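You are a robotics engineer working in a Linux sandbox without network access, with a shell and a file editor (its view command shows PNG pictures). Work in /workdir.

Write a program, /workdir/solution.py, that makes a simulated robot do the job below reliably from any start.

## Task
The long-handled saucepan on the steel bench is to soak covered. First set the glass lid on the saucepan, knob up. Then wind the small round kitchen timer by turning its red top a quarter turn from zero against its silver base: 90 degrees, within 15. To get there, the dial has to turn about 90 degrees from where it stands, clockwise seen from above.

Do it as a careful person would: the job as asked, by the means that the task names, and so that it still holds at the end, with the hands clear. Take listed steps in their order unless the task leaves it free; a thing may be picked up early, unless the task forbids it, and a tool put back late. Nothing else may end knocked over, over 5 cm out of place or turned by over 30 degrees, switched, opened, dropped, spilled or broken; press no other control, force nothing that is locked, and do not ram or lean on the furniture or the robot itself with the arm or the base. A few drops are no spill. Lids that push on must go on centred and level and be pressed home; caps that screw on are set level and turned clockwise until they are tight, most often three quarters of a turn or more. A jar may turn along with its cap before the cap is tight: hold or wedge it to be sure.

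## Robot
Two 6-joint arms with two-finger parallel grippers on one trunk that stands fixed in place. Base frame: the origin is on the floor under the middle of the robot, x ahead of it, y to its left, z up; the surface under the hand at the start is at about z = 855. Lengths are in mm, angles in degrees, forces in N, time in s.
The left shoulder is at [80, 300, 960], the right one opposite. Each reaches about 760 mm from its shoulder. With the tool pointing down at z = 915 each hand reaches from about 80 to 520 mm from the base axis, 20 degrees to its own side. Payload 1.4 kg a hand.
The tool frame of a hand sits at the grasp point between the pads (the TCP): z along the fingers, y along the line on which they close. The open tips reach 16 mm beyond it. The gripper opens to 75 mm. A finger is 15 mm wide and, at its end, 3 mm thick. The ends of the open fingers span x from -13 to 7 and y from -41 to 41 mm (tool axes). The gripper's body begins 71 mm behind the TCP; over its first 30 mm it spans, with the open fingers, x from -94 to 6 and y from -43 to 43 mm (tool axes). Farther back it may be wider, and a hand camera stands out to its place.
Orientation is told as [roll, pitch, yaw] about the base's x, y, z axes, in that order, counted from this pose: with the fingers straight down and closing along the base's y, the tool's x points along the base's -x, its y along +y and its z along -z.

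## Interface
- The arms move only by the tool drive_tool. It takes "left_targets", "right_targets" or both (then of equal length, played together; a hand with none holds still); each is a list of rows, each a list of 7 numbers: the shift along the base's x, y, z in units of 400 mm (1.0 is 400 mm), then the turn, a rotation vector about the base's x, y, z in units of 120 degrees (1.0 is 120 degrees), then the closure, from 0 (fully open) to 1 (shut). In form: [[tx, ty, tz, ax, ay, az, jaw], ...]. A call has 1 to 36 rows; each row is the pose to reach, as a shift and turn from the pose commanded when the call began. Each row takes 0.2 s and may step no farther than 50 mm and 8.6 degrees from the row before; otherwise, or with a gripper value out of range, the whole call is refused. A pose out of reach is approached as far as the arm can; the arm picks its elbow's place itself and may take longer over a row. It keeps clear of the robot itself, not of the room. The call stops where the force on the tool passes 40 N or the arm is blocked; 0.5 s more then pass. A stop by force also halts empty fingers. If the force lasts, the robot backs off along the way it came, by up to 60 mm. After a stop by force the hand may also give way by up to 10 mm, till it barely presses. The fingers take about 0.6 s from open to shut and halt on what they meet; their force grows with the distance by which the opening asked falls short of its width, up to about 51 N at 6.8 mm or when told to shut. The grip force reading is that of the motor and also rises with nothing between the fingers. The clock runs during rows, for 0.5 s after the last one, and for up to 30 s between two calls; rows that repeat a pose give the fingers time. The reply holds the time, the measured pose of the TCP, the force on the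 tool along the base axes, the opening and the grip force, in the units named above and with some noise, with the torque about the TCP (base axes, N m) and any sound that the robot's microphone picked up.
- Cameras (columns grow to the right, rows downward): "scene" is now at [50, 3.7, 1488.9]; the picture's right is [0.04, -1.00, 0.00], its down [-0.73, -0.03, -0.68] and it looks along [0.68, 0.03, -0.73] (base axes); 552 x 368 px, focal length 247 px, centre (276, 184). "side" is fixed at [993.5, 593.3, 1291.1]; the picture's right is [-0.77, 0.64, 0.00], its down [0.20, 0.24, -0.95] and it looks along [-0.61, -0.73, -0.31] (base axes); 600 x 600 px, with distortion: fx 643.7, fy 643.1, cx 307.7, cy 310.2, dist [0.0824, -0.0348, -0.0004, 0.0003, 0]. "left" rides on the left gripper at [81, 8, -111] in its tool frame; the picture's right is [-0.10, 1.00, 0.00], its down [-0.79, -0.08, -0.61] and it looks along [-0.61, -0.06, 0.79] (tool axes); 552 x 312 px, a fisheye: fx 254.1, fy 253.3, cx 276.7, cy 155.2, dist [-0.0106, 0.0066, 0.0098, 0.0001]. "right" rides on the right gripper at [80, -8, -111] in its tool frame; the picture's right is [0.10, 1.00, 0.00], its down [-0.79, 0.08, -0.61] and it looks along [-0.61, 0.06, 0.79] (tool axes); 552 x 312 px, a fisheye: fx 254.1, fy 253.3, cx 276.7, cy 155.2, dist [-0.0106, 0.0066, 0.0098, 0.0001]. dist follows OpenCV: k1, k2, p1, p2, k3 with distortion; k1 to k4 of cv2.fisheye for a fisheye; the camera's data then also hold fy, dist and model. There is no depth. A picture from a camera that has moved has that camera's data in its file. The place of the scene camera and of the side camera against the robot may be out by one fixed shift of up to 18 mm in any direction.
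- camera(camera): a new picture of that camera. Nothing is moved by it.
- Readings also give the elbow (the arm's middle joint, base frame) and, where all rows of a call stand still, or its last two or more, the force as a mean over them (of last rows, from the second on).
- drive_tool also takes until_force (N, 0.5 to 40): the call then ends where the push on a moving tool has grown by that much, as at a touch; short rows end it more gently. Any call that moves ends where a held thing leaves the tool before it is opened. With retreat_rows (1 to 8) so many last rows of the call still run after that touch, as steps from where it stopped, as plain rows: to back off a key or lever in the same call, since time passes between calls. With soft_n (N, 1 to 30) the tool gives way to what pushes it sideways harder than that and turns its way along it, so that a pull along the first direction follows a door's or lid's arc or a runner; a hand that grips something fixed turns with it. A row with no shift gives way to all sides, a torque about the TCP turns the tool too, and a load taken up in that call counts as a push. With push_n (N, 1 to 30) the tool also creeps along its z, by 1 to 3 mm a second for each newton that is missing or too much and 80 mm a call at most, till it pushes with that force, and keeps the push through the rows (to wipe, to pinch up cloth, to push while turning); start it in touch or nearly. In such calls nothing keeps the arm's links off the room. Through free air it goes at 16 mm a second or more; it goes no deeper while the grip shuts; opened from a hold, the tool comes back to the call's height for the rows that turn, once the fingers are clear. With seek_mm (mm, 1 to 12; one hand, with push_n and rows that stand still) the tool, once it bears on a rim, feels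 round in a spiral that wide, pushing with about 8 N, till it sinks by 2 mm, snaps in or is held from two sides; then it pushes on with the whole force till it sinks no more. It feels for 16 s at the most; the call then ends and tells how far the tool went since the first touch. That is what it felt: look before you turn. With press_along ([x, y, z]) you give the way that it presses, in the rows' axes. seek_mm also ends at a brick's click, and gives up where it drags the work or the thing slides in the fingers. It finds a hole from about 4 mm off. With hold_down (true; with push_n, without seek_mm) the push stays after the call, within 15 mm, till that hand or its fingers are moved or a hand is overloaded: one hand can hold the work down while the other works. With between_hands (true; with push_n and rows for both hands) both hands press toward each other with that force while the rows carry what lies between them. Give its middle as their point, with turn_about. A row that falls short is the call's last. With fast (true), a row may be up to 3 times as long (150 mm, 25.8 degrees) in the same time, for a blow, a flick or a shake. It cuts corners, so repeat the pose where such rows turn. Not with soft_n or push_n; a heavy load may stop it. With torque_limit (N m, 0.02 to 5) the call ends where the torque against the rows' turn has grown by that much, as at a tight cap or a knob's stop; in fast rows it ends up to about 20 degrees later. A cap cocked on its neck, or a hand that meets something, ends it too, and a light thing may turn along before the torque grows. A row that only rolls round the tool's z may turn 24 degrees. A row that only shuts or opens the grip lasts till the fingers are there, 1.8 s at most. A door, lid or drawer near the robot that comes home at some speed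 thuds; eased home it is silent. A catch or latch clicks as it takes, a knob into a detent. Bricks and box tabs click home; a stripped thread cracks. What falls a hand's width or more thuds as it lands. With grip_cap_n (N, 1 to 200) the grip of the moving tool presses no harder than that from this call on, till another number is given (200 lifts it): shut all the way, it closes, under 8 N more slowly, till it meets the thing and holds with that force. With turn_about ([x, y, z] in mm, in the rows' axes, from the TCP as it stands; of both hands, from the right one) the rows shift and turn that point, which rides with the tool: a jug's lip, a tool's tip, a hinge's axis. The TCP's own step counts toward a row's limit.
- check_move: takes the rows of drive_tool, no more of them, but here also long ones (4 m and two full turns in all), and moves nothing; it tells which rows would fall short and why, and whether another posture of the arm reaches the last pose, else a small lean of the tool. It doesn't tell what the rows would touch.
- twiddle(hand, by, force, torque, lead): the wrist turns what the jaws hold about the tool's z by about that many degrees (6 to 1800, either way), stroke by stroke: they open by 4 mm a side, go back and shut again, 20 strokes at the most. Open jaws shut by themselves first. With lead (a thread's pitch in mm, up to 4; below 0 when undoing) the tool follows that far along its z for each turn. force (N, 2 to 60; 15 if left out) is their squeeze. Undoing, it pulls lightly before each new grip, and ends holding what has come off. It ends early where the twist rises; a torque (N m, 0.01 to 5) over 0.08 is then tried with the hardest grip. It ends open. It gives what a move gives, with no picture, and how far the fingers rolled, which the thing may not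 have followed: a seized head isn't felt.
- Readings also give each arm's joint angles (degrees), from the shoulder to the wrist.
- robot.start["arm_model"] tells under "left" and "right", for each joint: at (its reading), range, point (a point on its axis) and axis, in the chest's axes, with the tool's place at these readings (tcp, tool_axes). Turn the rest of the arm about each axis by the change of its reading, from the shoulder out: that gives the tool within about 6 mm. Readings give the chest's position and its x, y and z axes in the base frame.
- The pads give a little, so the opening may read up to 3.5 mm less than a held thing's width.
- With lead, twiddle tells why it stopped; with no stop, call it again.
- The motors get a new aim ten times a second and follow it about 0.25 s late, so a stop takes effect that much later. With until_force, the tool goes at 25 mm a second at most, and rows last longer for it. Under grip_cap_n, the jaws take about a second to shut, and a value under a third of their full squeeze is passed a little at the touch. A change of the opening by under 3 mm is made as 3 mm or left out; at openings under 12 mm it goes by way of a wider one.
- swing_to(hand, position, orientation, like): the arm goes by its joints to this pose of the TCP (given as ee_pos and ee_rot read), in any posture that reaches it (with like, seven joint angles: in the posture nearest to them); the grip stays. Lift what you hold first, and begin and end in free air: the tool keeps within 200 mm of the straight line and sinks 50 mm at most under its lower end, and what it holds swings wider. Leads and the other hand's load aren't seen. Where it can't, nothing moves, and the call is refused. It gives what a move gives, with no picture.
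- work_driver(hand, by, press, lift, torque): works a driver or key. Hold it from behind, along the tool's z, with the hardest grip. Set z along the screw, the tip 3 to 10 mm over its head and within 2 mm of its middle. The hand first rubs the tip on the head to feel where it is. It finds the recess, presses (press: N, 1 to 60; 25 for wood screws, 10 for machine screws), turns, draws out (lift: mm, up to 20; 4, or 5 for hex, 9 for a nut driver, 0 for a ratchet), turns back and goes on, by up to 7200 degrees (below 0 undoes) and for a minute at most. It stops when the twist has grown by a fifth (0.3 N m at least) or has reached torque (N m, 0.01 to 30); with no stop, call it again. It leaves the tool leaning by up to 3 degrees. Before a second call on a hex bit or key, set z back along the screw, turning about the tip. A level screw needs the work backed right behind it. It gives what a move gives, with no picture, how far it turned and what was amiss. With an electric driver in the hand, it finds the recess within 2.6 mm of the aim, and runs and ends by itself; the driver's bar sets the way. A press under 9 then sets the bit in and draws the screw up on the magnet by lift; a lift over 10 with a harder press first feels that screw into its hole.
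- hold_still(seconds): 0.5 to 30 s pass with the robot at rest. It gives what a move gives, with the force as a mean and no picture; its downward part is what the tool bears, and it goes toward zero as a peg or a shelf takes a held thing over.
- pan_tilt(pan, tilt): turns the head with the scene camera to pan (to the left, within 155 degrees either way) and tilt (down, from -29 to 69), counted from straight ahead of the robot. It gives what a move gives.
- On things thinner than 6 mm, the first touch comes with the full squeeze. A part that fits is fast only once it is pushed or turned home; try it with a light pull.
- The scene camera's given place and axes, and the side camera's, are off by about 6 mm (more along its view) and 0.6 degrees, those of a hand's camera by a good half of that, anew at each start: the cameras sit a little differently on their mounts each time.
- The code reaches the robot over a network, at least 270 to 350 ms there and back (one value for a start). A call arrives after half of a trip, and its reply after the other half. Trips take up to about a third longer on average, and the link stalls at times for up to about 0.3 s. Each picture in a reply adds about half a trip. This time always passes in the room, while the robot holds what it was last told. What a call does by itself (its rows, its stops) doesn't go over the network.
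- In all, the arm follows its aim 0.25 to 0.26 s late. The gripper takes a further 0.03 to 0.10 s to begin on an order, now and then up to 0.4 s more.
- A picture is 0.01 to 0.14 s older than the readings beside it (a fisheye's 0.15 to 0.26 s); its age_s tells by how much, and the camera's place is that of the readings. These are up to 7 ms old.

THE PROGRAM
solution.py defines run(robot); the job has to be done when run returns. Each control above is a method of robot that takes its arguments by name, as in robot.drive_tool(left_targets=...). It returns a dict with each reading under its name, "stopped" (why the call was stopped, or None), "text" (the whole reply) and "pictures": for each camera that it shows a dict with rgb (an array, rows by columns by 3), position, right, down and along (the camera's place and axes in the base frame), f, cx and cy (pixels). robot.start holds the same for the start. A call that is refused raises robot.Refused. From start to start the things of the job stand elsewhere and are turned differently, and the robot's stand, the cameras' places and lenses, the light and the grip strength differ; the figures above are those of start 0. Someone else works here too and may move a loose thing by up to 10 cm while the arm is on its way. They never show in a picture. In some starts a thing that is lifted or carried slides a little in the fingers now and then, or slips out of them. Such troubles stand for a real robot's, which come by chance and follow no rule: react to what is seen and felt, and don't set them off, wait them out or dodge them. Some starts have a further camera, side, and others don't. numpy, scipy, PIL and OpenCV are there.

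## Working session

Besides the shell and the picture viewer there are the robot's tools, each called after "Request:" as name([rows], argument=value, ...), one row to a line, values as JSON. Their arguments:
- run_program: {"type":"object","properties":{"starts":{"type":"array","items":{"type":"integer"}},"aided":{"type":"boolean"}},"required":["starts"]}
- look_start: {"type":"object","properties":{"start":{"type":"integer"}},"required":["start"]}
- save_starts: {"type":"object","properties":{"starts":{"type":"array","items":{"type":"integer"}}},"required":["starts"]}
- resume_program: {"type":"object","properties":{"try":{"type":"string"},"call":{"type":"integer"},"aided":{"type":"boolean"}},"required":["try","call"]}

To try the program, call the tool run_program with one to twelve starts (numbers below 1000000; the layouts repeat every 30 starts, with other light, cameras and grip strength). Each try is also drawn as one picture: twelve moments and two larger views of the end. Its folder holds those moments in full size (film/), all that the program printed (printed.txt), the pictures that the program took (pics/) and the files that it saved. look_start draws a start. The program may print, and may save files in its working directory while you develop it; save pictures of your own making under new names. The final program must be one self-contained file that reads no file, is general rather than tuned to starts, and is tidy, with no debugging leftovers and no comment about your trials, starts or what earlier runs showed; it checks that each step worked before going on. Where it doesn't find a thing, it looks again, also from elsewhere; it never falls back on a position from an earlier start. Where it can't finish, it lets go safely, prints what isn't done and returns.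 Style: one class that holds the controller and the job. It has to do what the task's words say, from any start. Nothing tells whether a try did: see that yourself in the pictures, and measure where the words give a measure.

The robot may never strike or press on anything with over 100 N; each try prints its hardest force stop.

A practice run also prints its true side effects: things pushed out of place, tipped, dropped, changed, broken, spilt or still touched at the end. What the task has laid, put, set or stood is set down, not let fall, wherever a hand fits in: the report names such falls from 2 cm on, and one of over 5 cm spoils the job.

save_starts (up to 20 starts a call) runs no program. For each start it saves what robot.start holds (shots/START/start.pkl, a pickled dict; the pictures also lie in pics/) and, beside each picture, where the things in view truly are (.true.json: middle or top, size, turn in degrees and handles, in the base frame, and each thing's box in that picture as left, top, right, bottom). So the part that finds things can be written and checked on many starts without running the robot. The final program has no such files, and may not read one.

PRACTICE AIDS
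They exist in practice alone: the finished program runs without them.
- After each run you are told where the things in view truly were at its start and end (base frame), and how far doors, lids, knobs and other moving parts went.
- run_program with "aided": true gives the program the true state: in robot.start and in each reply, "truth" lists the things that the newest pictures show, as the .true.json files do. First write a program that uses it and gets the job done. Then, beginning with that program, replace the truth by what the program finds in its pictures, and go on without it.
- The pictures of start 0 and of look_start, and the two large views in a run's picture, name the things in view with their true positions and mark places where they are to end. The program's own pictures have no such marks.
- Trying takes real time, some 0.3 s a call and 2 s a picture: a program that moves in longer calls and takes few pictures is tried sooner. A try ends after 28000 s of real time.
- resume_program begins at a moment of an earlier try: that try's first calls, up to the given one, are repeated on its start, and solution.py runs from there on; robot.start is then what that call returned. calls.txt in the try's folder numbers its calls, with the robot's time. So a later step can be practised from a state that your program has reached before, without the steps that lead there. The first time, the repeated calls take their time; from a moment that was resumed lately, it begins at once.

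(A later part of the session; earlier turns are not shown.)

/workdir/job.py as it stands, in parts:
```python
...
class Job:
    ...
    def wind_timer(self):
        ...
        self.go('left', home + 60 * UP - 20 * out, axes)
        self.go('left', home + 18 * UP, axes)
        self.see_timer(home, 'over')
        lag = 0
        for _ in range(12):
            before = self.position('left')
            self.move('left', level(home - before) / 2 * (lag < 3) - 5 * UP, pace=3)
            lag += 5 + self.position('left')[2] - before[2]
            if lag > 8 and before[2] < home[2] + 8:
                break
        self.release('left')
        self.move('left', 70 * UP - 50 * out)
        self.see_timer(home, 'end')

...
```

```bash
cd /workdir; for s in 3 5; do echo == $s; grep -B7 -A3 SETBACK runs/013_start$s/debug.txt | cut -c1-330; done; echo; grep -A22 wound runs/013_start3/debug.txt | sed 's/| lid.*tim/tim/' | cut -c1-220; grep -H LAID runs/013*/debug.txt
```

```text
== 3
18 26.6 right [-1.9 -1.7 -2.3] [-0.1  0.3 -0. ] 0.0 -> [ 522.  -168.8  909.3] [0.0, -61.4, 15.8] 75.1 F [-0.2, -0.2, 3.4] | lid [520.0, -170.0, 884.0] 0 pan [580.  50.] tim [456.0, 228.0, 872.0] 0 0.0 
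19 28.1 right [0. 0. 0.] [0. 0. 0.] 1.0 -> [ 523.9 -166.3  912.6] [0.5, -62.5, 16.0] 38.9 F [-0.1, -0.7, 2.6] | lid [521.0, -171.0, 884.0] 0 pan [580.  50.] tim [456.0, 228.0, 872.0] 0 0.0 
21 30.3 right [ 5.8  1.7 35. ] [ 0.8 -2.9 -0. ] 1.0 -> [ 517.3 -171.1  917.2] [-0.2, -60.1, 16.0] 38.9 F [1.7, 0.7, -3.4] | lid [512.0, -175.0, 888.0] 2 pan [580.  50.] tim [456.0, 228.0, 872.0] 0 0.0 
22 31.6 right [ 3.3  2.4 12. ] [ 0.5 -1.1  0.3] 1.0 -> [ 515.5 -171.   918.7] [-0.2, -59.3, 16.1] 38.9 F [0.8, 0.1, -5.1] | lid [510.0, -176.0, 889.0] 3 pan [580.  50.] tim [456.0, 228.0, 872.0] 0 0.0 
23 32.8 right [ 4.2  2.3 12. ] [ 0.6 -1.5  0.3] 1.0 -> [ 514.3 -171.   919.9] [0.0, -58.8, 15.9] 38.9 F [-0.8, 0.3, -6.1] | lid [508.0, -176.0, 890.0] 4 pan [580.  50.] tim [456.0, 228.0, 872.0] 0 0.0 
24 34.1 right [ 4.8  2.3 12. ] [ 0.6 -1.7  0.3] 1.0 -> [ 519.2 -168.4  931.2] [0.1, -60.2, 16.1] 38.9 F [0.0, 0.0, -5.7] | lid [514.0, -174.0, 900.0] 3 pan [580.  50.] tim [456.0, 228.0, 872.0] 0 0.0 
25 36.5 right [-64.2   0.    5. ] [0. 0. 0.] 1.0 -> [ 466.3 -166.5  961.6] [-0.1, -64.5, 16.7] 0.0 F [-0.3, -0.3, -0.1] | lid [449.0, -178.0, 884.0] 0 pan [580.  50.] tim [456.0, 228.0, 872.0] 0 0.0 stopped in row 4 (right hand): the held thing left the tool; the commanded pose is now the measured one
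   # SETBACK the right hand lost its hold
26 37.8 left [0. 0. 0.] [0. 0. 0.] 0.0 -> [ 433.2  122.5 1079.5] [-0.5, -40.3, -24.9] 75.1 F [0.9, 0.8, -0.1] | lid [449.0, -178.0, 884.0] 0 pan [580.  50.] tim [456.0, 228.0, 872.0] 0 0.0 
27 39.4 right [0. 0. 0.] [0. 0. 0.] 0.0 -> [ 466.3 -166.6  961.7] [-0.1, -64.5, 16.7] 75.1 F [0.1, 0.4, -0.7] | lid [449.0, -178.0, 884.0] 0 pan [580.  50.] tim [456.0, 228.0, 872.0] 0 0.0 
28 42.5 left [-83.2 257.6 -34.5] [ 1.7 15.5 40.3] 0.0 -> [ 350.8  380.8 1048.3] [0.1, -25.6, 15.7] 75.1 F [-2.4, -1.3, -0.7] | lid [449.0, -178.0, 884.0] 0 pan [580.  50.] tim [456.0, 228.0, 872.0] 0 0.0 
== 5
9 16.1 right [126.7 188.  -84.4] [  0.3 -17.3  29.8] 0.0 -> [ 476.7 -193.4  965.4] [0.7, -42.6, 13.7] 74.9 F [3.7, -0.4, 2.0] | lid [570.0, -170.0, 884.0] 0 pan [630.  50.] tim [381.0, 161.0, 872.0] 0 0.0 
11 18.1 right [ 49.7  12.3 -40.4] [  4. -18.   0.] 0.0 -> [ 527.8 -181.1  927.7] [-0.1, -61.2, 14.5] 74.9 F [1.6, -0.3, 3.3] | lid [570.0, -170.0, 884.0] 0 pan [630.  50.] tim [381.0, 161.0, 872.0] 0 0.0 
13 20.4 right [ 42.2  11.1 -20.7] [-0.   0.2 -0.1] 0.0 -> [ 565.6 -170.8  901.7] [-0.1, -60.2, 14.5] 74.9 F [-5.2, -0.8, 0.4] | lid [570.0, -170.0, 884.0] 0 pan [630.  50.] tim [381.0, 161.0, 872.0] 0 0.0 
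14 21.6 right [4.4 0.8 5.3] [ 0.2 -0.8 -0.1] 0.0 -> [ 571.1 -169.4  907.9] [-0.1, -61.2, 14.5] 74.9 F [-4.9, -1.1, -0.3] | lid [570.0, -170.0, 884.0] 0 pan [630.  50.] tim [381.0, 161.0, 872.0] 0 0.0 
16 23.2 right [-1.1 -0.6 -0.9] [-0.   0.2 -0.1] 0.0 -> [ 571.2 -169.6  908. ] [-0.1, -61.2, 14.5] 74.9 F [-1.9, -0.6, 2.0] | lid [570.0, -170.0, 884.0] 0 pan [630.  50.] tim [381.0, 161.0, 872.0] 0 0.0 
17 24.8 right [0. 0. 0.] [0. 0. 0.] 1.0 -> [ 571.3 -169.7  907.9] [0.0, -61.2, 14.4] 40.0 F [-1.4, -0.5, 0.3] | lid [570.0, -170.0, 884.0] 0 pan [630.  50.] tim [381.0, 161.0, 872.0] 0 0.0 
19 27.6 right [ 5.8  1.5 35. ] [ 0.7 -2.9 -0. ] 1.0 -> [ 572.1 -169.6  923.4] [0.1, -61.6, 14.3] 0.0 F [-0.3, 0.2, 0.7] | lid [565.0, -172.0, 884.0] 0 pan [630.  50.] tim [381.0, 161.0, 872.0] 0 0.0 stopped in row 4 (right hand): the held thing left the tool; the commanded pose is now the measured one
   # SETBACK the right hand lost its hold
20 28.9 left [0. 0. 0.] [0. 0. 0.] 0.0 -> [ 482.   118.8 1079.3] [-0.5, -40.2, -22.6] 74.9 F [-0.6, -0.1, -0.3] | lid [565.0, -172.0, 884.0] 0 pan [630.  50.] tim [381.0, 161.0, 872.0] 0 0.0 
21 30.5 right [0. 0. 0.] [0. 0. 0.] 0.0 -> [ 572.2 -170.   923.4] [0.1, -61.6, 14.3] 74.9 F [-1.9, -0.3, -0.9] | lid [565.0, -172.0, 884.0] 0 pan [630.  50.] tim [381.0, 161.0, 872.0] 0 0.0 
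22 33.5 left [-132.   261.2  -34.3] [ 1.4 15.4 38.1] 0.0 -> [ 352.6  380.3 1045.7] [-0.1, -25.3, 15.5] 74.9 F [3.4, 0.3, 2.1] | lid [565.0, -172.0, 884.0] 0 pan [630.  50.] tim [381.0, 161.0, 872.0] 0 0.0 

   # wound 92.7
100 147.4 right [0. 0. 0.] [0. 0. 0.] 0.0 -> [387.1  25.1 996.7] [90.4, -43.4, -3.9] 75.1 F [-3.1, -0.8, 1.2] tim [401.0, 33.0, 998.0] 89 89.7 
101 149.3 right [ -11.3 -109.4   -0.9] [0. 0. 0.] 0.0 -> [386.6 -82.6 992.5] [90.6, -42.5, -6.5] 75.1 F [3.5, 1.0, -1.8] tim [400.0, 31.0, 997.0] 89 89.2 
102 152.9 left [ 41.9 152.4 -27.7] [ 88.8 -12.9  -4.7] 1.0 -> [427.9 232.6 970. ] [-0.6, -22.7, -10.8] 60.3 F [-3.0, 1.4, -3.9] tim [431.0, 235.0, 923.0] 2 89.1 
103 154.3 left [ 27.1  -3.9 -40.7] [ 0.2 -2.2  0.7] 1.0 -> [455.5 228.8 933.7] [-0.1, -24.9, -10.7] 60.3 F [0.4, 0.8, 0.0] tim [460.0, 231.0, 887.0] 4 89.1 
105 156.3 left [-0.2 -0.1 -5. ] [0. 0. 0.] 1.0 -> [455.4 228.5 929.1] [-0.1, -24.9, -10.8] 60.3 F [-0.6, 0.4, 0.3] tim [460.0, 231.0, 883.0] 4 89.1 
106 157.8 left [-0.2  0.1 -5. ] [0. 0. 0.] 1.0 -> [455.2 228.3 923.5] [-0.1, -24.8, -10.8] 60.3 F [-1.5, 1.1, -0.5] tim [460.0, 230.0, 877.0] 4 89.1 
107 159.3 left [-0.1  0.2 -5. ] [0. 0. 0.] 1.0 -> [456.3 228.1 920.6] [-0.1, -25.1, -10.8] 60.3 F [0.7, 0.7, 2.0] tim [461.0, 230.0, 874.0] 4 89.0 
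108 160.8 left [-0.7  0.3 -5. ] [0. 0. 0.] 1.0 -> [457.9 227.8 919.8] [0.0, -25.6, -10.8] 60.3 F [3.2, 0.8, 4.4] tim [462.0, 230.0, 874.0] 3 89.0 
109 162.3 left [-0.  0. -5.] [0. 0. 0.] 1.0 -> [458.9 227.9 919.4] [0.0, -26.1, -10.9] 60.3 F [2.3, 0.0, 6.4] tim [462.0, 230.0, 873.0] 2 88.9 
110 163.8 left [-0.  0. -5.] [0. 0. 0.] 1.0 -> [460.2 227.6 919. ] [0.0, -26.7, -10.9] 60.3 F [1.6, 0.6, 8.2] tim [463.0, 230.0, 873.0] 2 87.5 
111 165.3 left [-0.  0. -5.] [0. 0. 0.] 1.0 -> [463.2 226.9 918.8] [0.0, -27.7, -10.9] 60.3 F [2.4, -0.1, 10.7] tim [467.0, 229.0, 873.0] 2 83.1 
112 167.2 left [0. 0. 0.] [0. 0. 0.] 0.0 -> [463.5 227.4 919.4] [-0.1, -27.7, -10.8] 75.1 F [0.1, 0.5, 0.0] tim [467.0, 229.0, 872.0] 0 82.8 
113 168.9 left [-49.2   8.9  70. ] [0. 0. 0.] 0.0 -> [410.8 237.1 965.5] [0.0, -25.8, -10.8] 75.1 F [0.0, 0.1, -1.6] tim [467.0, 229.0, 872.0] 0 82.6 
runs/013_start0/debug.txt:   # LAID 0 True
runs/013_start1/debug.txt:   # LAID 0 True
runs/013_start2/debug.txt:   # LAID 0 True
runs/013_start3/debug.txt:   # LAID 0 True
runs/013_start4/debug.txt:   # LAID 0 True
runs/013_start5/debug.txt:   # LAID 0 True
```

```bash
cd /workdir; python3 - <<'E'
import json,glob,numpy as np
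for i in range(30):
    th={}
    for f in glob.glob(f'shots/{i}/pics/*.true.json'):
        for t in json.load(open(f))['things']: th.setdefault(t['name'],t)
    p=np.array(th['saucepan']['centre'][:2])+[0,83];t=np.array(th['kitchen timer']['centre'][:2])
    print(i,p.astype(int),t.astype(int),int(np.linalg.norm(p-t)),end=' | ')
E
sed -i 's/if lag > 8 and before\[2\] < home\[2\] + 8:/if lag > 3.5 and before[2] < home[2] + 10:/' job.py; cat job.py aid.py > solution.py
```

```text
0 [630   0] [561 158] 172 | 1 [580  50] [359 213] 274 | 2 [630   0] [480 186] 238 | 3 [580  50] [456 228] 216 | 4 [630  50] [429 177] 237 | 5 [630  50] [381 161] 272 | 6 [630   0] [576 145] 154 | 7 [630   0] [472 144] 213 | 8 [580  50] [381  37] 199 | 9 [630 100] [451  68] 181 | 10 [630 100] [416 213] 242 | 11 [680 100] [542 325] 263 | 12 [680   0] [431 105] 270 | 13 [630   0] [393 147] 278 | 14 [680  50] [491  87] 192 | 15 [630  50] [483 -11] 159 | 16 [580  50] [427 165] 191 | 17 [680   0] [566 218] 246 | 18 [630  50] [525 274] 247 | 19 [580  50] [440 208] 211 | 20 [630  50] [483  34] 147 | 21 [680   0] [504 107] 205 | 22 [630   0] [399  64] 239 | 23 [630  50] [438 211] 250 | 24 [630   0] [416 142] 256 | 25 [580 100] [349 139] 234 | 26 [630 100] [577 245] 154 | 27 [630  50] [422 188] 249 | 28 [580  50] [407 208] 234 | 29 [580  50] [350 195] 271 | 
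```

Request:
run_program(starts=[6,9,11,12,14,15,17,20,25,26], aided=true)

```text
start 6: the program ran to its end; ended at 127 s after 84 calls; force stops 0; side effects: none; picture: runs/014_start6/film.png
truly, at the start (base frame, mm): saucepan lid middle [570.0, -220.0, 884.0], turned -90.0 degrees; saucepan middle [630.0, -83.0, 904.0], turned -90.0 degrees; dial middle [576.0, 145.0, 903.0], turned to 0.0 degrees (shut 0.0, open 355.0); kitchen timer middle [576.0, 145.0, 872.0], turned 59.0 degrees; cutlery drawer middle [564.0, -475.0, 680.0], slid to 0.0 (shut 0.0, open 400.0); sponge middle [670.0, 530.0, 871.0]; utensil drawer middle [569.0, -5.0, 704.0], slid to 0.0 (shut 0.0, open 400.0); carrot end middle [785.0, 225.0, 863.0], turned -10.0 degrees; scouring pad middle [800.0, -240.0, 860.0], turned -90.0 degrees; carrot end middle [825.0, 210.0, 863.0], turned -90.0 degrees; steam pan middle [760.0, -560.0, 905.0], turned -90.0 degrees
truly, at the end (base frame, mm): saucepan lid middle [640.0, 5.0, 971.0], turned -62.0 degrees; saucepan middle [640.0, -79.0, 904.0], turned -90.0 degrees; dial middle [578.0, 148.0, 903.0], turned to 87.3 degrees (shut 0.0, open 355.0); kitchen timer middle [578.0, 148.0, 872.0], turned 146.0 degrees; carrot end middle [785.0, 225.0, 863.0], turned -10.0 degrees; utensil drawer middle [569.0, -5.0, 704.0], slid to 0.0 (shut 0.0, open 400.0); carrot end middle [850.0, 170.0, 863.0], turned -50.0 degrees; steel scourer middle [840.0, -100.0, 872.0], turned -90.0 degrees; sponge middle [670.0, 530.0, 871.0]; scouring pad middle [800.0, -240.0, 860.0], turned -90.0 degrees; stock pot middle [910.0, 390.0, 951.0], turned 0.0 degrees; stock pot lid middle [910.0, 390.0, 1069.0], turned 0.0 degrees
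truly, parts that move: dial turns from 0 (shut) to 355 (open) degrees: 0 at the start, 0 to 88.1 on the way, 87.3 at the end; cutlery drawer slides from 0 (shut) to 400 (open) mm: 0 at the start, 0 to 0 on the way, 0 at the end; utensil drawer slides from 0 (shut) to 400 (open) mm: 0 at the start, 0 to 0 on the way, 0 at the end; sanitiser pump slides from 0 (shut) to 20 (open) mm: -0 at the start, -0 to -0 on the way, -0 at the end; dish soap pump slides from 0 (shut) to 20 (open) mm: -0 at the start, -0 to -0 on the way, -0 at the end; towel drawer slides from 0 (shut) to 400 (open) mm: 0 at the start, 0 to 0 on the way, 0 at the end

start 9: the program ran to its end; ended at 132 s after 87 calls; force stops 0; side effects: none; picture: runs/014_start9/film.png
truly, at the start (base frame, mm): saucepan lid middle [570.0, -120.0, 884.0], turned -90.0 degrees; saucepan middle [630.0, 17.0, 904.0], turned -90.0 degrees; dial middle [451.0, 68.0, 903.0], turned to 0.0 degrees (shut 0.0, open 355.0); kitchen timer middle [451.0, 68.0, 872.0], turned 43.0 degrees; cutlery drawer middle [564.0, -375.0, 680.0], slid to 0.0 (shut 0.0, open 400.0); utensil drawer middle [569.0, 95.0, 704.0], slid to 0.0 (shut 0.0, open 400.0); carrot end middle [785.0, 325.0, 863.0], turned -10.0 degrees; steam pan middle [760.0, -460.0, 905.0], turned -90.0 degrees; sponge middle [670.0, 630.0, 871.0]; carrot end middle [825.0, 310.0, 863.0], turned -90.0 degrees; scouring pad middle [800.0, -140.0, 860.0], turned -90.0 degrees
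truly, at the end (base frame, mm): saucepan lid middle [629.0, 100.0, 970.0], turned -75.0 degrees; saucepan middle [630.0, 17.0, 904.0], turned -90.0 degrees; dial middle [452.0, 67.0, 903.0], turned to 91.6 degrees (shut 0.0, open 355.0); kitchen timer middle [452.0, 67.0, 872.0], turned 135.0 degrees; utensil drawer middle [569.0, 95.0, 704.0], slid to 0.0 (shut 0.0, open 400.0); scouring pad middle [800.0, -140.0, 860.0], turned -90.0 degrees; steel scourer middle [840.0, 0.0, 872.0], turned -90.0 degrees
truly, parts that move: dial turns from 0 (shut) to 355 (open) degrees: 0 at the start, 0 to 92.3 on the way, 91.6 at the end; cutlery drawer slides from 0 (shut) to 400 (open) mm: 0 at the start, 0 to 0 on the way, 0 at the end; utensil drawer slides from 0 (shut) to 400 (open) mm: 0 at the start, 0 to 0 on the way, 0 at the end; towel drawer slides from 0 (shut) to 400 (open) mm: 0 at the start, 0 to 0 on the way, 0 at the end; sanitiser pump slides from 0 (shut) to 20 (open) mm: -0 at the start, -0 to -0 on the way, -0 at the end; dish soap pump slides from 0 (shut) to 20 (open) mm: -0 at the start, -0 to -0 on the way, -0 at the end

start 11: the program ran to its end; ended at 197 s after 143 calls; force stops 0; side effects: none; picture: runs/014_start11/film.png
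truly, at the start (base frame, mm): saucepan lid middle [620.0, -120.0, 884.0], turned -90.0 degrees; saucepan middle [680.0, 17.0, 904.0], turned -90.0 degrees; dial middle [542.0, 325.0, 903.0], turned to 0.0 degrees (shut 0.0, open 355.0); kitchen timer middle [542.0, 325.0, 872.0], turned -32.0 degrees; cutlery drawer middle [614.0, -375.0, 680.0], slid to 0.0 (shut 0.0, open 400.0); utensil drawer middle [619.0, 95.0, 704.0], slid to 0.0 (shut 0.0, open 400.0); carrot end middle [835.0, 325.0, 863.0], turned -10.0 degrees; steam pan middle [810.0, -460.0, 905.0], turned -90.0 degrees
truly, at the end (base frame, mm): saucepan lid middle [691.0, 97.0, 970.0], turned -81.0 degrees; saucepan middle [687.0, 14.0, 904.0], turned -92.0 degrees; dial middle [546.0, 326.0, 903.0], turned to 83.6 degrees (shut 0.0, open 355.0); kitchen timer middle [546.0, 326.0, 872.0], turned 52.0 degrees; utensil drawer middle [619.0, 95.0, 704.0], slid to 0.0 (shut 0.0, open 400.0); carrot end middle [835.0, 325.0, 863.0], turned -10.0 degrees; scouring pad middle [850.0, -140.0, 860.0], turned -90.0 degrees; steel scourer middle [890.0, 0.0, 872.0], turned -90.0 degrees; sponge middle [720.0, 630.0, 871.0]; carrot end middle [875.0, 310.0, 863.0], turned -90.0 degrees; carrot end middle [900.0, 270.0, 863.0], turned -50.0 degrees; cutlery drawer middle [614.0, -375.0, 680.0], slid to 0.0 (shut 0.0, open 400.0)
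truly, parts that move: dial turns from 0 (shut) to 355 (open) degrees: 0 at the start, 0 to 84.5 on the way, 83.6 at the end; cutlery drawer slides from 0 (shut) to 400 (open) mm: 0 at the start, 0 to 0 on the way, 0 at the end; utensil drawer slides from 0 (shut) to 400 (open) mm: 0 at the start, 0 to 0 on the way, 0 at the end; towel drawer slides from 0 (shut) to 400 (open) mm: 0 at the start, 0 to 0 on the way, 0 at the end; sanitiser pump slides from 0 (shut) to 20 (open) mm: -0 at the start, -0 to -0 on the way, -0 at the end; dish soap pump slides from 0 (shut) to 20 (open) mm: -0 at the start, -0 to -0 on the way, -0 at the end

start 12: the program ran to its end; ended at 140 s after 101 calls; force stops 0; side effects: none; picture: runs/014_start12/film.png
truly, at the start (base frame, mm): saucepan lid middle [620.0, -220.0, 884.0], turned -90.0 degrees; saucepan middle [680.0, -83.0, 904.0], turned -90.0 degrees; dial middle [431.0, 105.0, 903.0], turned to 0.0 degrees (shut 0.0, open 355.0); kitchen timer middle [431.0, 105.0, 872.0], turned 174.0 degrees; cutlery drawer middle [614.0, -475.0, 680.0], slid to 0.0 (shut 0.0, open 400.0); sponge middle [720.0, 530.0, 871.0]; utensil drawer middle [619.0, -5.0, 704.0], slid to 0.0 (shut 0.0, open 400.0); carrot end middle [835.0, 225.0, 863.0], turned -10.0 degrees
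truly, at the end (base frame, mm): saucepan lid middle [681.0, 1.0, 970.0], turned -80.0 degrees; saucepan middle [680.0, -83.0, 904.0], turned -90.0 degrees; dial middle [432.0, 101.0, 903.0], turned to 91.8 degrees (shut 0.0, open 355.0); kitchen timer middle [432.0, 101.0, 872.0], turned -94.0 degrees; utensil drawer middle [619.0, -5.0, 704.0], slid to 0.0 (shut 0.0, open 400.0); scouring pad middle [850.0, -240.0, 860.0], turned -90.0 degrees; steel scourer middle [890.0, -100.0, 872.0], turned -90.0 degrees
truly, parts that move: dial turns from 0 (shut) to 355 (open) degrees: 0 at the start, 0 to 92.5 on the way, 91.8 at the end; cutlery drawer slides from 0 (shut) to 400 (open) mm: 0 at the start, 0 to 0 on the way, 0 at the end; utensil drawer slides from 0 (shut) to 400 (open) mm: 0 at the start, 0 to 0 on the way, 0 at the end; towel drawer slides from 0 (shut) to 400 (open) mm: 0 at the start, 0 to 0 on the way, 0 at the end; sanitiser pump slides from 0 (shut) to 20 (open) mm: -0 at the start, -0 to -0 on the way, -0 at the end; dish soap pump slides from 0 (shut) to 20 (open) mm: -0 at the start, -0 to -0 on the way, -0 at the end

start 14: the program ran to its end; ended at 208 s after 132 calls; force stops 0; side effects: none; picture: runs/014_start14/film.png
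truly, at the start (base frame, mm): saucepan lid middle [620.0, -170.0, 884.0], turned -90.0 degrees; saucepan middle [680.0, -33.0, 904.0], turned -90.0 degrees; dial middle [491.0, 87.0, 903.0], turned to 0.0 degrees (shut 0.0, open 355.0); kitchen timer middle [491.0, 87.0, 872.0], turned -52.0 degrees; cutlery drawer middle [614.0, -425.0, 680.0], slid to 0.0 (shut 0.0, open 400.0); utensil drawer middle [619.0, 45.0, 704.0], slid to 0.0 (shut 0.0, open 400.0); sponge middle [720.0, 580.0, 871.0]; carrot end middle [835.0, 275.0, 863.0], turned -10.0 degrees
truly, at the end (base frame, mm): saucepan lid middle [669.0, 41.0, 974.0], turned -72.0 degrees; saucepan middle [679.0, -32.0, 904.0], turned -90.0 degrees; dial middle [492.0, 79.0, 903.0], turned to 92.5 degrees (shut 0.0, open 355.0); kitchen timer middle [492.0, 79.0, 872.0], turned 39.0 degrees; utensil drawer middle [619.0, 45.0, 704.0], slid to 0.0 (shut 0.0, open 400.0); carrot end middle [835.0, 275.0, 863.0], turned -10.0 degrees
truly, parts that move: dial turns from 0 (shut) to 355 (open) degrees: 0 at the start, 0 to 93.2 on the way, 92.5 at the end; cutlery drawer slides from 0 (shut) to 400 (open) mm: 0 at the start, 0 to 0 on the way, 0 at the end; utensil drawer slides from 0 (shut) to 400 (open) mm: 0 at the start, 0 to 0 on the way, 0 at the end; sanitiser pump slides from 0 (shut) to 20 (open) mm: -0 at the start, -0 to -0 on the way, -0 at the end; dish soap pump slides from 0 (shut) to 20 (open) mm: -0 at the start, -0 to -0 on the way, -0 at the end; towel drawer slides from 0 (shut) to 400 (open) mm: 0 at the start, 0 to 0 on the way, 0 at the end
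the right hand lost its hold
the right hand lost its hold
the right hand lost its hold

start 15: the program ran to its end; ended at 170 s after 112 calls; force stops 0; side effects: none; picture: runs/014_start15/film.png
truly, at the start (base frame, mm): saucepan lid middle [570.0, -170.0, 884.0], turned -90.0 degrees; saucepan middle [630.0, -33.0, 904.0], turned -90.0 degrees; dial middle [483.0, -11.0, 903.0], turned to 0.0 degrees (shut 0.0, open 355.0); cutlery drawer middle [564.0, -425.0, 680.0], slid to 0.0 (shut 0.0, open 400.0); kitchen timer middle [483.0, -11.0, 872.0], turned -178.0 degrees; utensil drawer middle [569.0, 45.0, 704.0], slid to 0.0 (shut 0.0, open 400.0); sponge middle [670.0, 580.0, 871.0]; carrot end middle [785.0, 275.0, 863.0], turned -10.0 degrees; scouring pad middle [800.0, -190.0, 860.0], turned -90.0 degrees; steam pan middle [760.0, -510.0, 905.0], turned -90.0 degrees; carrot end middle [825.0, 260.0, 863.0], turned -90.0 degrees
truly, at the end (base frame, mm): saucepan lid middle [630.0, 51.0, 970.0], turned -73.0 degrees; saucepan middle [630.0, -33.0, 904.0], turned -90.0 degrees; dial middle [469.0, -16.0, 903.0], turned to 91.3 degrees (shut 0.0, open 355.0); kitchen timer middle [469.0, -16.0, 872.0], turned -77.0 degrees; utensil drawer middle [569.0, 45.0, 704.0], slid to 0.0 (shut 0.0, open 400.0); steel scourer middle [840.0, -50.0, 872.0], turned -90.0 degrees; scouring pad middle [800.0, -190.0, 860.0], turned -90.0 degrees
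truly, parts that move: dial turns from 0 (shut) to 355 (open) degrees: 0 at the start, 0 to 92.1 on the way, 91.3 at the end; cutlery drawer slides from 0 (shut) to 400 (open) mm: 0 at the start, 0 to 0 on the way, 0 at the end; utensil drawer slides from 0 (shut) to 400 (open) mm: 0 at the start, 0 to 0 on the way, 0 at the end; towel drawer slides from 0 (shut) to 400 (open) mm: 0 at the start, 0 to 0 on the way, 0 at the end; sanitiser pump slides from 0 (shut) to 20 (open) mm: -0 at the start, -0 to -0 on the way, -0 at the end; dish soap pump slides from 0 (shut) to 20 (open) mm: -0 at the start, -0 to -0 on the way, -0 at the end
the left hand lost its hold

start 17: the program ran to its end; ended at 140 s after 89 calls; force stops 0; side effects: none; picture: runs/014_start17/film.png
truly, at the start (base frame, mm): saucepan lid middle [620.0, -220.0, 884.0], turned -90.0 degrees; saucepan middle [680.0, -83.0, 904.0], turned -90.0 degrees; dial middle [566.0, 218.0, 903.0], turned to 0.0 degrees (shut 0.0, open 355.0); kitchen timer middle [566.0, 218.0, 872.0], turned -154.0 degrees; cutlery drawer middle [614.0, -475.0, 680.0], slid to 0.0 (shut 0.0, open 400.0); sponge middle [720.0, 530.0, 871.0]; utensil drawer middle [619.0, -5.0, 704.0], slid to 0.0 (shut 0.0, open 400.0); carrot end middle [835.0, 225.0, 863.0], turned -10.0 degrees
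truly, at the end (base frame, mm): saucepan lid middle [680.0, 1.0, 971.0], turned -73.0 degrees; saucepan middle [680.0, -83.0, 904.0], turned -90.0 degrees; dial middle [569.0, 218.0, 903.0], turned to 89.7 degrees (shut 0.0, open 355.0); kitchen timer middle [569.0, 218.0, 872.0], turned -64.0 degrees; utensil drawer middle [619.0, -5.0, 704.0], slid to 0.0 (shut 0.0, open 400.0); carrot end middle [835.0, 225.0, 863.0], turned -10.0 degrees; carrot end middle [875.0, 210.0, 863.0], turned -90.0 degrees; sponge middle [720.0, 530.0, 871.0]; carrot end middle [900.0, 170.0, 863.0], turned -50.0 degrees; steel scourer middle [890.0, -100.0, 872.0], turned -90.0 degrees; scouring pad middle [850.0, -240.0, 860.0], turned -90.0 degrees
truly, parts that move: dial turns from 0 (shut) to 355 (open) degrees: 0 at the start, 0 to 91.3 on the way, 89.7 at the end; cutlery drawer slides from 0 (shut) to 400 (open) mm: 0 at the start, 0 to 0 on the way, 0 at the end; utensil drawer slides from 0 (shut) to 400 (open) mm: 0 at the start, 0 to 0 on the way, 0 at the end; sanitiser pump slides from 0 (shut) to 20 (open) mm: -0 at the start, -0 to -0 on the way, -0 at the end; dish soap pump slides from 0 (shut) to 20 (open) mm: -0 at the start, -0 to -0 on the way, -0 at the end

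start 20: the program ran to its end; ended at 134 s after 96 calls; force stops 0; side effects: none; picture: runs/014_start20/film.png
truly, at the start (base frame, mm): saucepan lid middle [570.0, -170.0, 884.0], turned -90.0 degrees; saucepan middle [630.0, -33.0, 904.0], turned -90.0 degrees; dial middle [483.0, 34.0, 903.0], turned to 0.0 degrees (shut 0.0, open 355.0); kitchen timer middle [483.0, 34.0, 872.0], turned 134.0 degrees; cutlery drawer middle [564.0, -425.0, 680.0], slid to 0.0 (shut 0.0, open 400.0); utensil drawer middle [569.0, 45.0, 704.0], slid to 0.0 (shut 0.0, open 400.0); carrot end middle [785.0, 275.0, 863.0], turned -10.0 degrees; sponge middle [670.0, 580.0, 871.0]; steam pan middle [760.0, -510.0, 905.0], turned -90.0 degrees; scouring pad middle [800.0, -190.0, 860.0], turned -90.0 degrees; carrot end middle [825.0, 260.0, 863.0], turned -90.0 degrees
truly, at the end (base frame, mm): saucepan lid middle [638.0, 57.0, 970.0], turned -75.0 degrees; saucepan middle [637.0, -27.0, 904.0], turned -90.0 degrees; dial middle [486.0, 35.0, 903.0], turned to 90.1 degrees (shut 0.0, open 355.0); kitchen timer middle [486.0, 35.0, 872.0], turned -134.0 degrees; utensil drawer middle [569.0, 45.0, 704.0], slid to 0.0 (shut 0.0, open 400.0); scouring pad middle [800.0, -190.0, 860.0], turned -90.0 degrees; steel scourer middle [840.0, -50.0, 872.0], turned -90.0 degrees; carrot end middle [785.0, 275.0, 863.0], turned -10.0 degrees; carrot end middle [825.0, 260.0, 863.0], turned -90.0 degrees; carrot end middle [850.0, 220.0, 863.0], turned -50.0 degrees
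truly, parts that move: dial turns from 0 (shut) to 355 (open) degrees: 0 at the start, 0 to 90.7 on the way, 90.1 at the end; cutlery drawer slides from 0 (shut) to 400 (open) mm: 0 at the start, 0 to 0 on the way, 0 at the end; utensil drawer slides from 0 (shut) to 400 (open) mm: 0 at the start, 0 to 0 on the way, 0 at the end; towel drawer slides from 0 (shut) to 400 (open) mm: 0 at the start, 0 to 0 on the way, 0 at the end; sanitiser pump slides from 0 (shut) to 20 (open) mm: -0 at the start, -0 to -0 on the way, -0 at the end; dish soap pump slides from 0 (shut) to 20 (open) mm: -0 at the start, -0 to -0 on the way, -0 at the end

start 25: the program ran to its end; ended at 119 s after 84 calls; force stops 0; side effects: none; picture: runs/014_start25/film.png
truly, at the start (base frame, mm): saucepan lid middle [520.0, -120.0, 884.0], turned -90.0 degrees; saucepan middle [580.0, 17.0, 904.0], turned -90.0 degrees; dial middle [349.0, 139.0, 903.0], turned to 0.0 degrees (shut 0.0, open 355.0); kitchen timer middle [349.0, 139.0, 872.0], turned -78.0 degrees; cutlery drawer middle [514.0, -375.0, 680.0], slid to 0.0 (shut 0.0, open 400.0); utensil drawer middle [519.0, 95.0, 704.0], slid to 0.0 (shut 0.0, open 400.0); carrot end middle [735.0, 325.0, 863.0], turned -10.0 degrees; steam pan middle [710.0, -460.0, 905.0], turned -90.0 degrees; carrot end middle [775.0, 310.0, 863.0], turned -90.0 degrees; scouring pad middle [750.0, -140.0, 860.0], turned -90.0 degrees; sponge middle [620.0, 630.0, 871.0]; carrot end middle [800.0, 270.0, 863.0], turned -50.0 degrees; towel drawer middle [512.0, 95.0, 511.0], slid to 0.0 (shut 0.0, open 400.0)
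truly, at the end (base frame, mm): saucepan lid middle [587.0, 107.0, 970.0], turned -75.0 degrees; saucepan middle [586.0, 23.0, 904.0], turned -90.0 degrees; dial middle [348.0, 133.0, 903.0], turned to 94.2 degrees (shut 0.0, open 355.0); kitchen timer middle [348.0, 133.0, 872.0], turned 16.0 degrees; utensil drawer middle [519.0, 95.0, 704.0], slid to 0.0 (shut 0.0, open 400.0); scouring pad middle [750.0, -140.0, 860.0], turned -90.0 degrees
truly, parts that move: dial turns from 0 (shut) to 355 (open) degrees: 0 at the start, 0 to 94.9 on the way, 94.2 at the end; cutlery drawer slides from 0 (shut) to 400 (open) mm: 0 at the start, 0 to 0 on the way, 0 at the end; utensil drawer slides from 0 (shut) to 400 (open) mm: 0 at the start, 0 to 0 on the way, 0 at the end; towel drawer slides from 0 (shut) to 400 (open) mm: 0 at the start, 0 to 0 on the way, 0 at the end; sanitiser pump slides from 0 (shut) to 20 (open) mm: -0 at the start, -0 to -0 on the way, -0 at the end; dish soap pump slides from 0 (shut) to 20 (open) mm: -0 at the start, -0 to -0 on the way, -0 at the end

start 26: the program ran to its end; ended at 189 s after 137 calls; force stops 0; side effects: none; picture: runs/014_start26/film.png
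truly, at the start (base frame, mm): saucepan lid middle [570.0, -120.0, 884.0], turned -90.0 degrees; saucepan middle [630.0, 17.0, 904.0], turned -90.0 degrees; dial middle [577.0, 245.0, 903.0], turned to 0.0 degrees (shut 0.0, open 355.0); kitchen timer middle [577.0, 245.0, 872.0], turned -53.0 degrees; cutlery drawer middle [564.0, -375.0, 680.0], slid to 0.0 (shut 0.0, open 400.0); utensil drawer middle [569.0, 95.0, 704.0], slid to 0.0 (shut 0.0, open 400.0); carrot end middle [785.0, 325.0, 863.0], turned -10.0 degrees; steam pan middle [760.0, -460.0, 905.0], turned -90.0 degrees; sponge middle [670.0, 630.0, 871.0]; carrot end middle [825.0, 310.0, 863.0], turned -90.0 degrees; scouring pad middle [800.0, -140.0, 860.0], turned -90.0 degrees
truly, at the end (base frame, mm): saucepan lid middle [641.0, 97.0, 971.0], turned -77.0 degrees; saucepan middle [639.0, 13.0, 904.0], turned -91.0 degrees; dial middle [579.0, 245.0, 903.0], turned to 76.8 degrees (shut 0.0, open 355.0); kitchen timer middle [579.0, 245.0, 872.0], turned 25.0 degrees; carrot end middle [785.0, 325.0, 863.0], turned -10.0 degrees; utensil drawer middle [569.0, 95.0, 704.0], slid to 0.0 (shut 0.0, open 400.0); carrot end middle [825.0, 310.0, 863.0], turned -90.0 degrees; carrot end middle [850.0, 270.0, 863.0], turned -50.0 degrees; scouring pad middle [800.0, -140.0, 860.0], turned -90.0 degrees; steel scourer middle [840.0, 0.0, 872.0], turned -90.0 degrees; sponge middle [670.0, 630.0, 871.0]; cutlery drawer middle [564.0, -375.0, 680.0], slid to 0.0 (shut 0.0, open 400.0); stock pot middle [910.0, 490.0, 951.0], turned 0.0 degrees
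truly, parts that move: dial turns from 0 (shut) to 355 (open) degrees: 0 at the start, 0 to 77.6 on the way, 76.8 at the end; cutlery drawer slides from 0 (shut) to 400 (open) mm: 0 at the start, 0 to 0 on the way, 0 at the end; utensil drawer slides from 0 (shut) to 400 (open) mm: 0 at the start, 0 to 0 on the way, 0 at the end; towel drawer slides from 0 (shut) to 400 (open) mm: 0 at the start, 0 to 0 on the way, 0 at the end; sanitiser pump slides from 0 (shut) to 20 (open) mm: -0 at the start, -0 to -0 on the way, -0 at the end; dish soap pump slides from 0 (shut) to 20 (open) mm: -0 at the start, -0 to -0 on the way, -0 at the end
```

```bash
cd /workdir; echo 14; grep -B3 -E "SETBACK|LAID" runs/014_start14/debug.txt | sed 's/F \[[^]]*\]//; s/tim \[[^]]*\] [0-9]* [0-9.-]*//' | cut -c1-210; echo 15;  grep -B3 SETBACK runs/014_start15/debug.txt | sed 's/| lid.*tim/tim/' | cut -c1-220; for s in 11 26; do echo $s; grep -B6 -A1 -m1 wound runs/014_start$s/debug.txt | sed 's/| lid.*tim/tim/' | cut -c1-220; grep -E "LAID|lay" runs/014_start$s/debug.txt; done;  grep -E "LAID|lay" runs/014_start{9,12,15,17}/debug.txt
```

```text
14
39 55.8 right [ 0.  0. -6.] [0. 0. 0.] 1.0 -> [ 669.1   35.4 1002. ] [-0.2, -72.0, 29.2] 39.7  | lid [669.0, 43.0, 978.0] 1 pan [680.  50.]  
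   # down 31.0 [  2.6   1.2 -10.9] 5.4 11.0
40 58.0 right [ 0.  0. -6.] [0. 0. 0.] 1.0 -> [ 673.8   34.9 1011.7] [-0.6, -74.6, 29.2] 0.0  | lid [670.0, 40.0, 974.0] 8 pan [680.  50.]  stopped in row 3 (right hand): the held thing left the tool; the comma
   # SETBACK the right hand lost its hold
--
59 89.2 right [ 9.8  5.3 -4.2] [-0.6  0.8 -0.2] 0.0 -> [ 662.2   37.7 1001.2] [0.2, -62.0, 29.3] 75.0  | lid [670.0, 40.0, 974.0] 8 pan [680.  50.]  
60 90.3 right [ 9.8  5.3 -4.2] [-0.6  0.8 -0.2] 0.0 -> [ 662.    38.1 1001.2] [0.0, -62.0, 29.4] 75.0  | lid [670.0, 40.0, 974.0] 8 pan [680.  50.]  
61 92.0 right [0. 0. 0.] [0. 0. 0.] 1.0 -> [665.   35.7 987.2] [-1.0, -61.0, 29.9] 0.0  | lid [670.0, 41.0, 974.0] 8 pan [680.  50.]  
   # SETBACK the right hand lost its hold
--
80 123.4 right [ 10.4   5.  -10.3] [-0.7  1.4 -0.1] 0.0 -> [ 661.4   37.9 1007.3] [-0.2, -62.5, 29.5] 75.0  | lid [670.0, 41.0, 974.0] 8 pan [680.  50.]  
81 124.5 right [ 10.6   5.1 -10.3] [-0.7  1.4 -0.1] 0.0 -> [ 662.1   38.5 1000.3] [-0.2, -62.0, 29.5] 75.0  | lid [670.0, 41.0, 974.0] 8 pan [680.  50.]  
82 126.4 right [0. 0. 0.] [0. 0. 0.] 1.0 -> [ 669.5   39.  1003.7] [-0.9, -64.0, 29.9] 0.0  | lid [670.0, 41.0, 974.0] 8 pan [679.  51.]  
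   # SETBACK the right hand lost its hold
15
60 89.3 left [0. 0. 0.] [0. 0. 0.] 1.0 -> [483.7  -9.5 910.6] [0.4, -25.2, -36.1] 60.8 F [4.9, -3.5, 1.6] tim [480.0, -15.0, 872.0] 0 0.0 
62 91.5 left [-20.2  14.7  70. ] [0. 0. 0.] 1.0 -> [461.5   7.7 967.4] [0.3, -23.3, -36.1] 60.8 F [-0.7, 0.6, -3.9] tim [456.0, 3.0, 929.0] 2 0.0 
63 93.7 left [-26.5  72.3  47.6] [-84.6  32.7  23.6] 1.0 -> [453.3  23.9 992.7] [-29.2, -27.4, -15.9] 21.8 F [1.8, -0.4, 0.4] tim [472.0, -8.0, 872.0] 0 0.1 stopped in row 5 (left hand): the held thing left the tool; the
   # SETBACK the left hand lost its hold
11
118 160.8 right [ 2.7 22.  -3.7] [-0.   0.  -0.3] 0.0 -> [509.7   9.3 986.4] [-90.3, -44.0, 174.7] 75.0 F [-4.3, -1.8, 0.7] tim [514.0, 47.0, 989.0] 90 -0.0 
119 162.1 right [ 0.6 -1.1  2.5] [-0.  -0.2  0. ] 0.0 -> [510.6   8.5 987.5] [-90.4, -43.9, 174.7] 75.0 F [-4.5, -1.4, 0.5] tim [514.0, 47.0, 989.0] 90 -0.0 
121 164.3 right [ 2.6 30.5  1.5] [-0.1  0.   0.1] 0.0 -> [513.2  37.9 992.6] [-90.8, -43.5, 175.1] 75.0 F [-3.9, -1.6, 1.8] tim [513.0, 47.0, 989.0] 90 -0.0 
122 165.5 right [ 0.   1.1 -3.6] [-0.3  0.4 -0.1] 0.0 -> [514.6  38.4 988.6] [-90.1, -44.0, 174.6] 75.0 F [-4.3, -2.3, 2.0] tim [513.0, 47.0, 989.0] 90 -0.0 
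124 167.9 right [0. 0. 0.] [0. 0. 0.] 1.0 -> [514.4  38.7 988.3] [-90.1, -44.3, 174.6] 61.2 F [-3.2, -1.6, 1.9] tim [513.0, 47.0, 989.0] 90 -0.0 
126 172.3 right [0. 0. 0.] [ 8.9 92.6  0.1] 1.0 -> [505.7  41.9 986.1] [90.9, -49.1, -3.1] 61.2 F [-6.0, -1.8, 0.1] tim [523.0, 53.0, 987.0] 91 68.5 
   # wound 80.6
127 173.7 right [0. 0. 0.] [ 0.5 12.4  0.1] 1.0 -> [504.1  41.4 988.2] [90.1, -34.8, -1.8] 61.2 F [-7.7, -3.5, 0.1] tim [523.0, 53.0, 987.0] 91 84.3 
   # lay right flat 62.0 pitch 8.0 short 32.3
   # LAID 0 False
   # lay left flat 66.6 pitch -4.0 short 5
   # LAID 1 True
26
113 154.3 right [ 76.1 296.6 -44.6] [  2.2 -89.3 108.8] 0.0 -> [425.6 -86.5 996.7] [-90.2, -44.7, 174.5] 74.9 F [-4.1, -1.2, 1.3] tim [453.0, 45.0, 992.0] 90 -0.0 
115 156.9 right [22.  69.7 -5.2] [ 0.3 -0.   0.6] 0.0 -> [446.9 -17.1 994.7] [-90.7, -43.9, 176.0] 74.9 F [-3.1, -0.9, 0.9] tim [453.0, 45.0, 992.0] 90 -0.0 
117 158.8 right [ 2.7 23.3 -3. ] [-0.1  0.  -0.5] 0.0 -> [449.5   5.7 990. ] [-90.7, -44.2, 175.5] 74.9 F [-2.8, -1.7, 0.5] tim [453.0, 45.0, 992.0] 90 -0.0 
119 161.0 right [ 2.8 31.3  1.9] [-0.1  0.  -0. ] 0.0 -> [452.6  37.7 993.9] [-91.1, -43.8, 175.8] 74.9 F [-2.8, -2.0, 1.7] tim [453.0, 45.0, 991.0] 90 -0.0 
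121 163.7 right [0. 0. 0.] [0. 0. 0.] 1.0 -> [453.5  37.6 992.8] [-90.7, -43.8, 175.3] 60.8 F [-1.0, -1.5, 1.0] tim [451.0, 45.0, 991.0] 90 -0.0 
123 168.2 right [0. 0. 0.] [ 8.4 92.6  0.8] 1.0 -> [436.8  41.8 989.5] [90.7, -43.5, -1.3] 60.3 F [-7.1, -1.8, 0.1] tim [462.0, 49.0, 992.0] 90 77.5 
   # wound 91.1
125 170.2 right [0. 0. 0.] [0. 0. 0.] 0.0 -> [442.8  40.5 990.5] [90.8, -42.8, -3.2] 75.0 F [-6.4, -2.0, 1.7] tim [457.0, 47.0, 991.0] 89 77.6 
   # lay right flat 62.6 pitch 5.0 short 5
   # LAID 0 False
   # lay left flat 58.5 pitch -4.0 short 5
   # LAID 1 True
runs/014_start9/debug.txt:   # lay right flat 61.5 pitch 7.0 short 5
runs/014_start9/debug.txt:   # LAID 0 True
runs/014_start12/debug.txt:   # lay right flat 62.9 pitch 3.0 short 5
runs/014_start12/debug.txt:   # LAID 0 True
runs/014_start15/debug.txt:   # lay right flat 61.2 pitch 0.0 short 5
runs/014_start15/debug.txt:   # LAID 0 True
runs/014_start17/debug.txt:   # lay right flat 61.1 pitch 5.0 short 5
runs/014_start17/debug.txt:   # LAID 0 True
```

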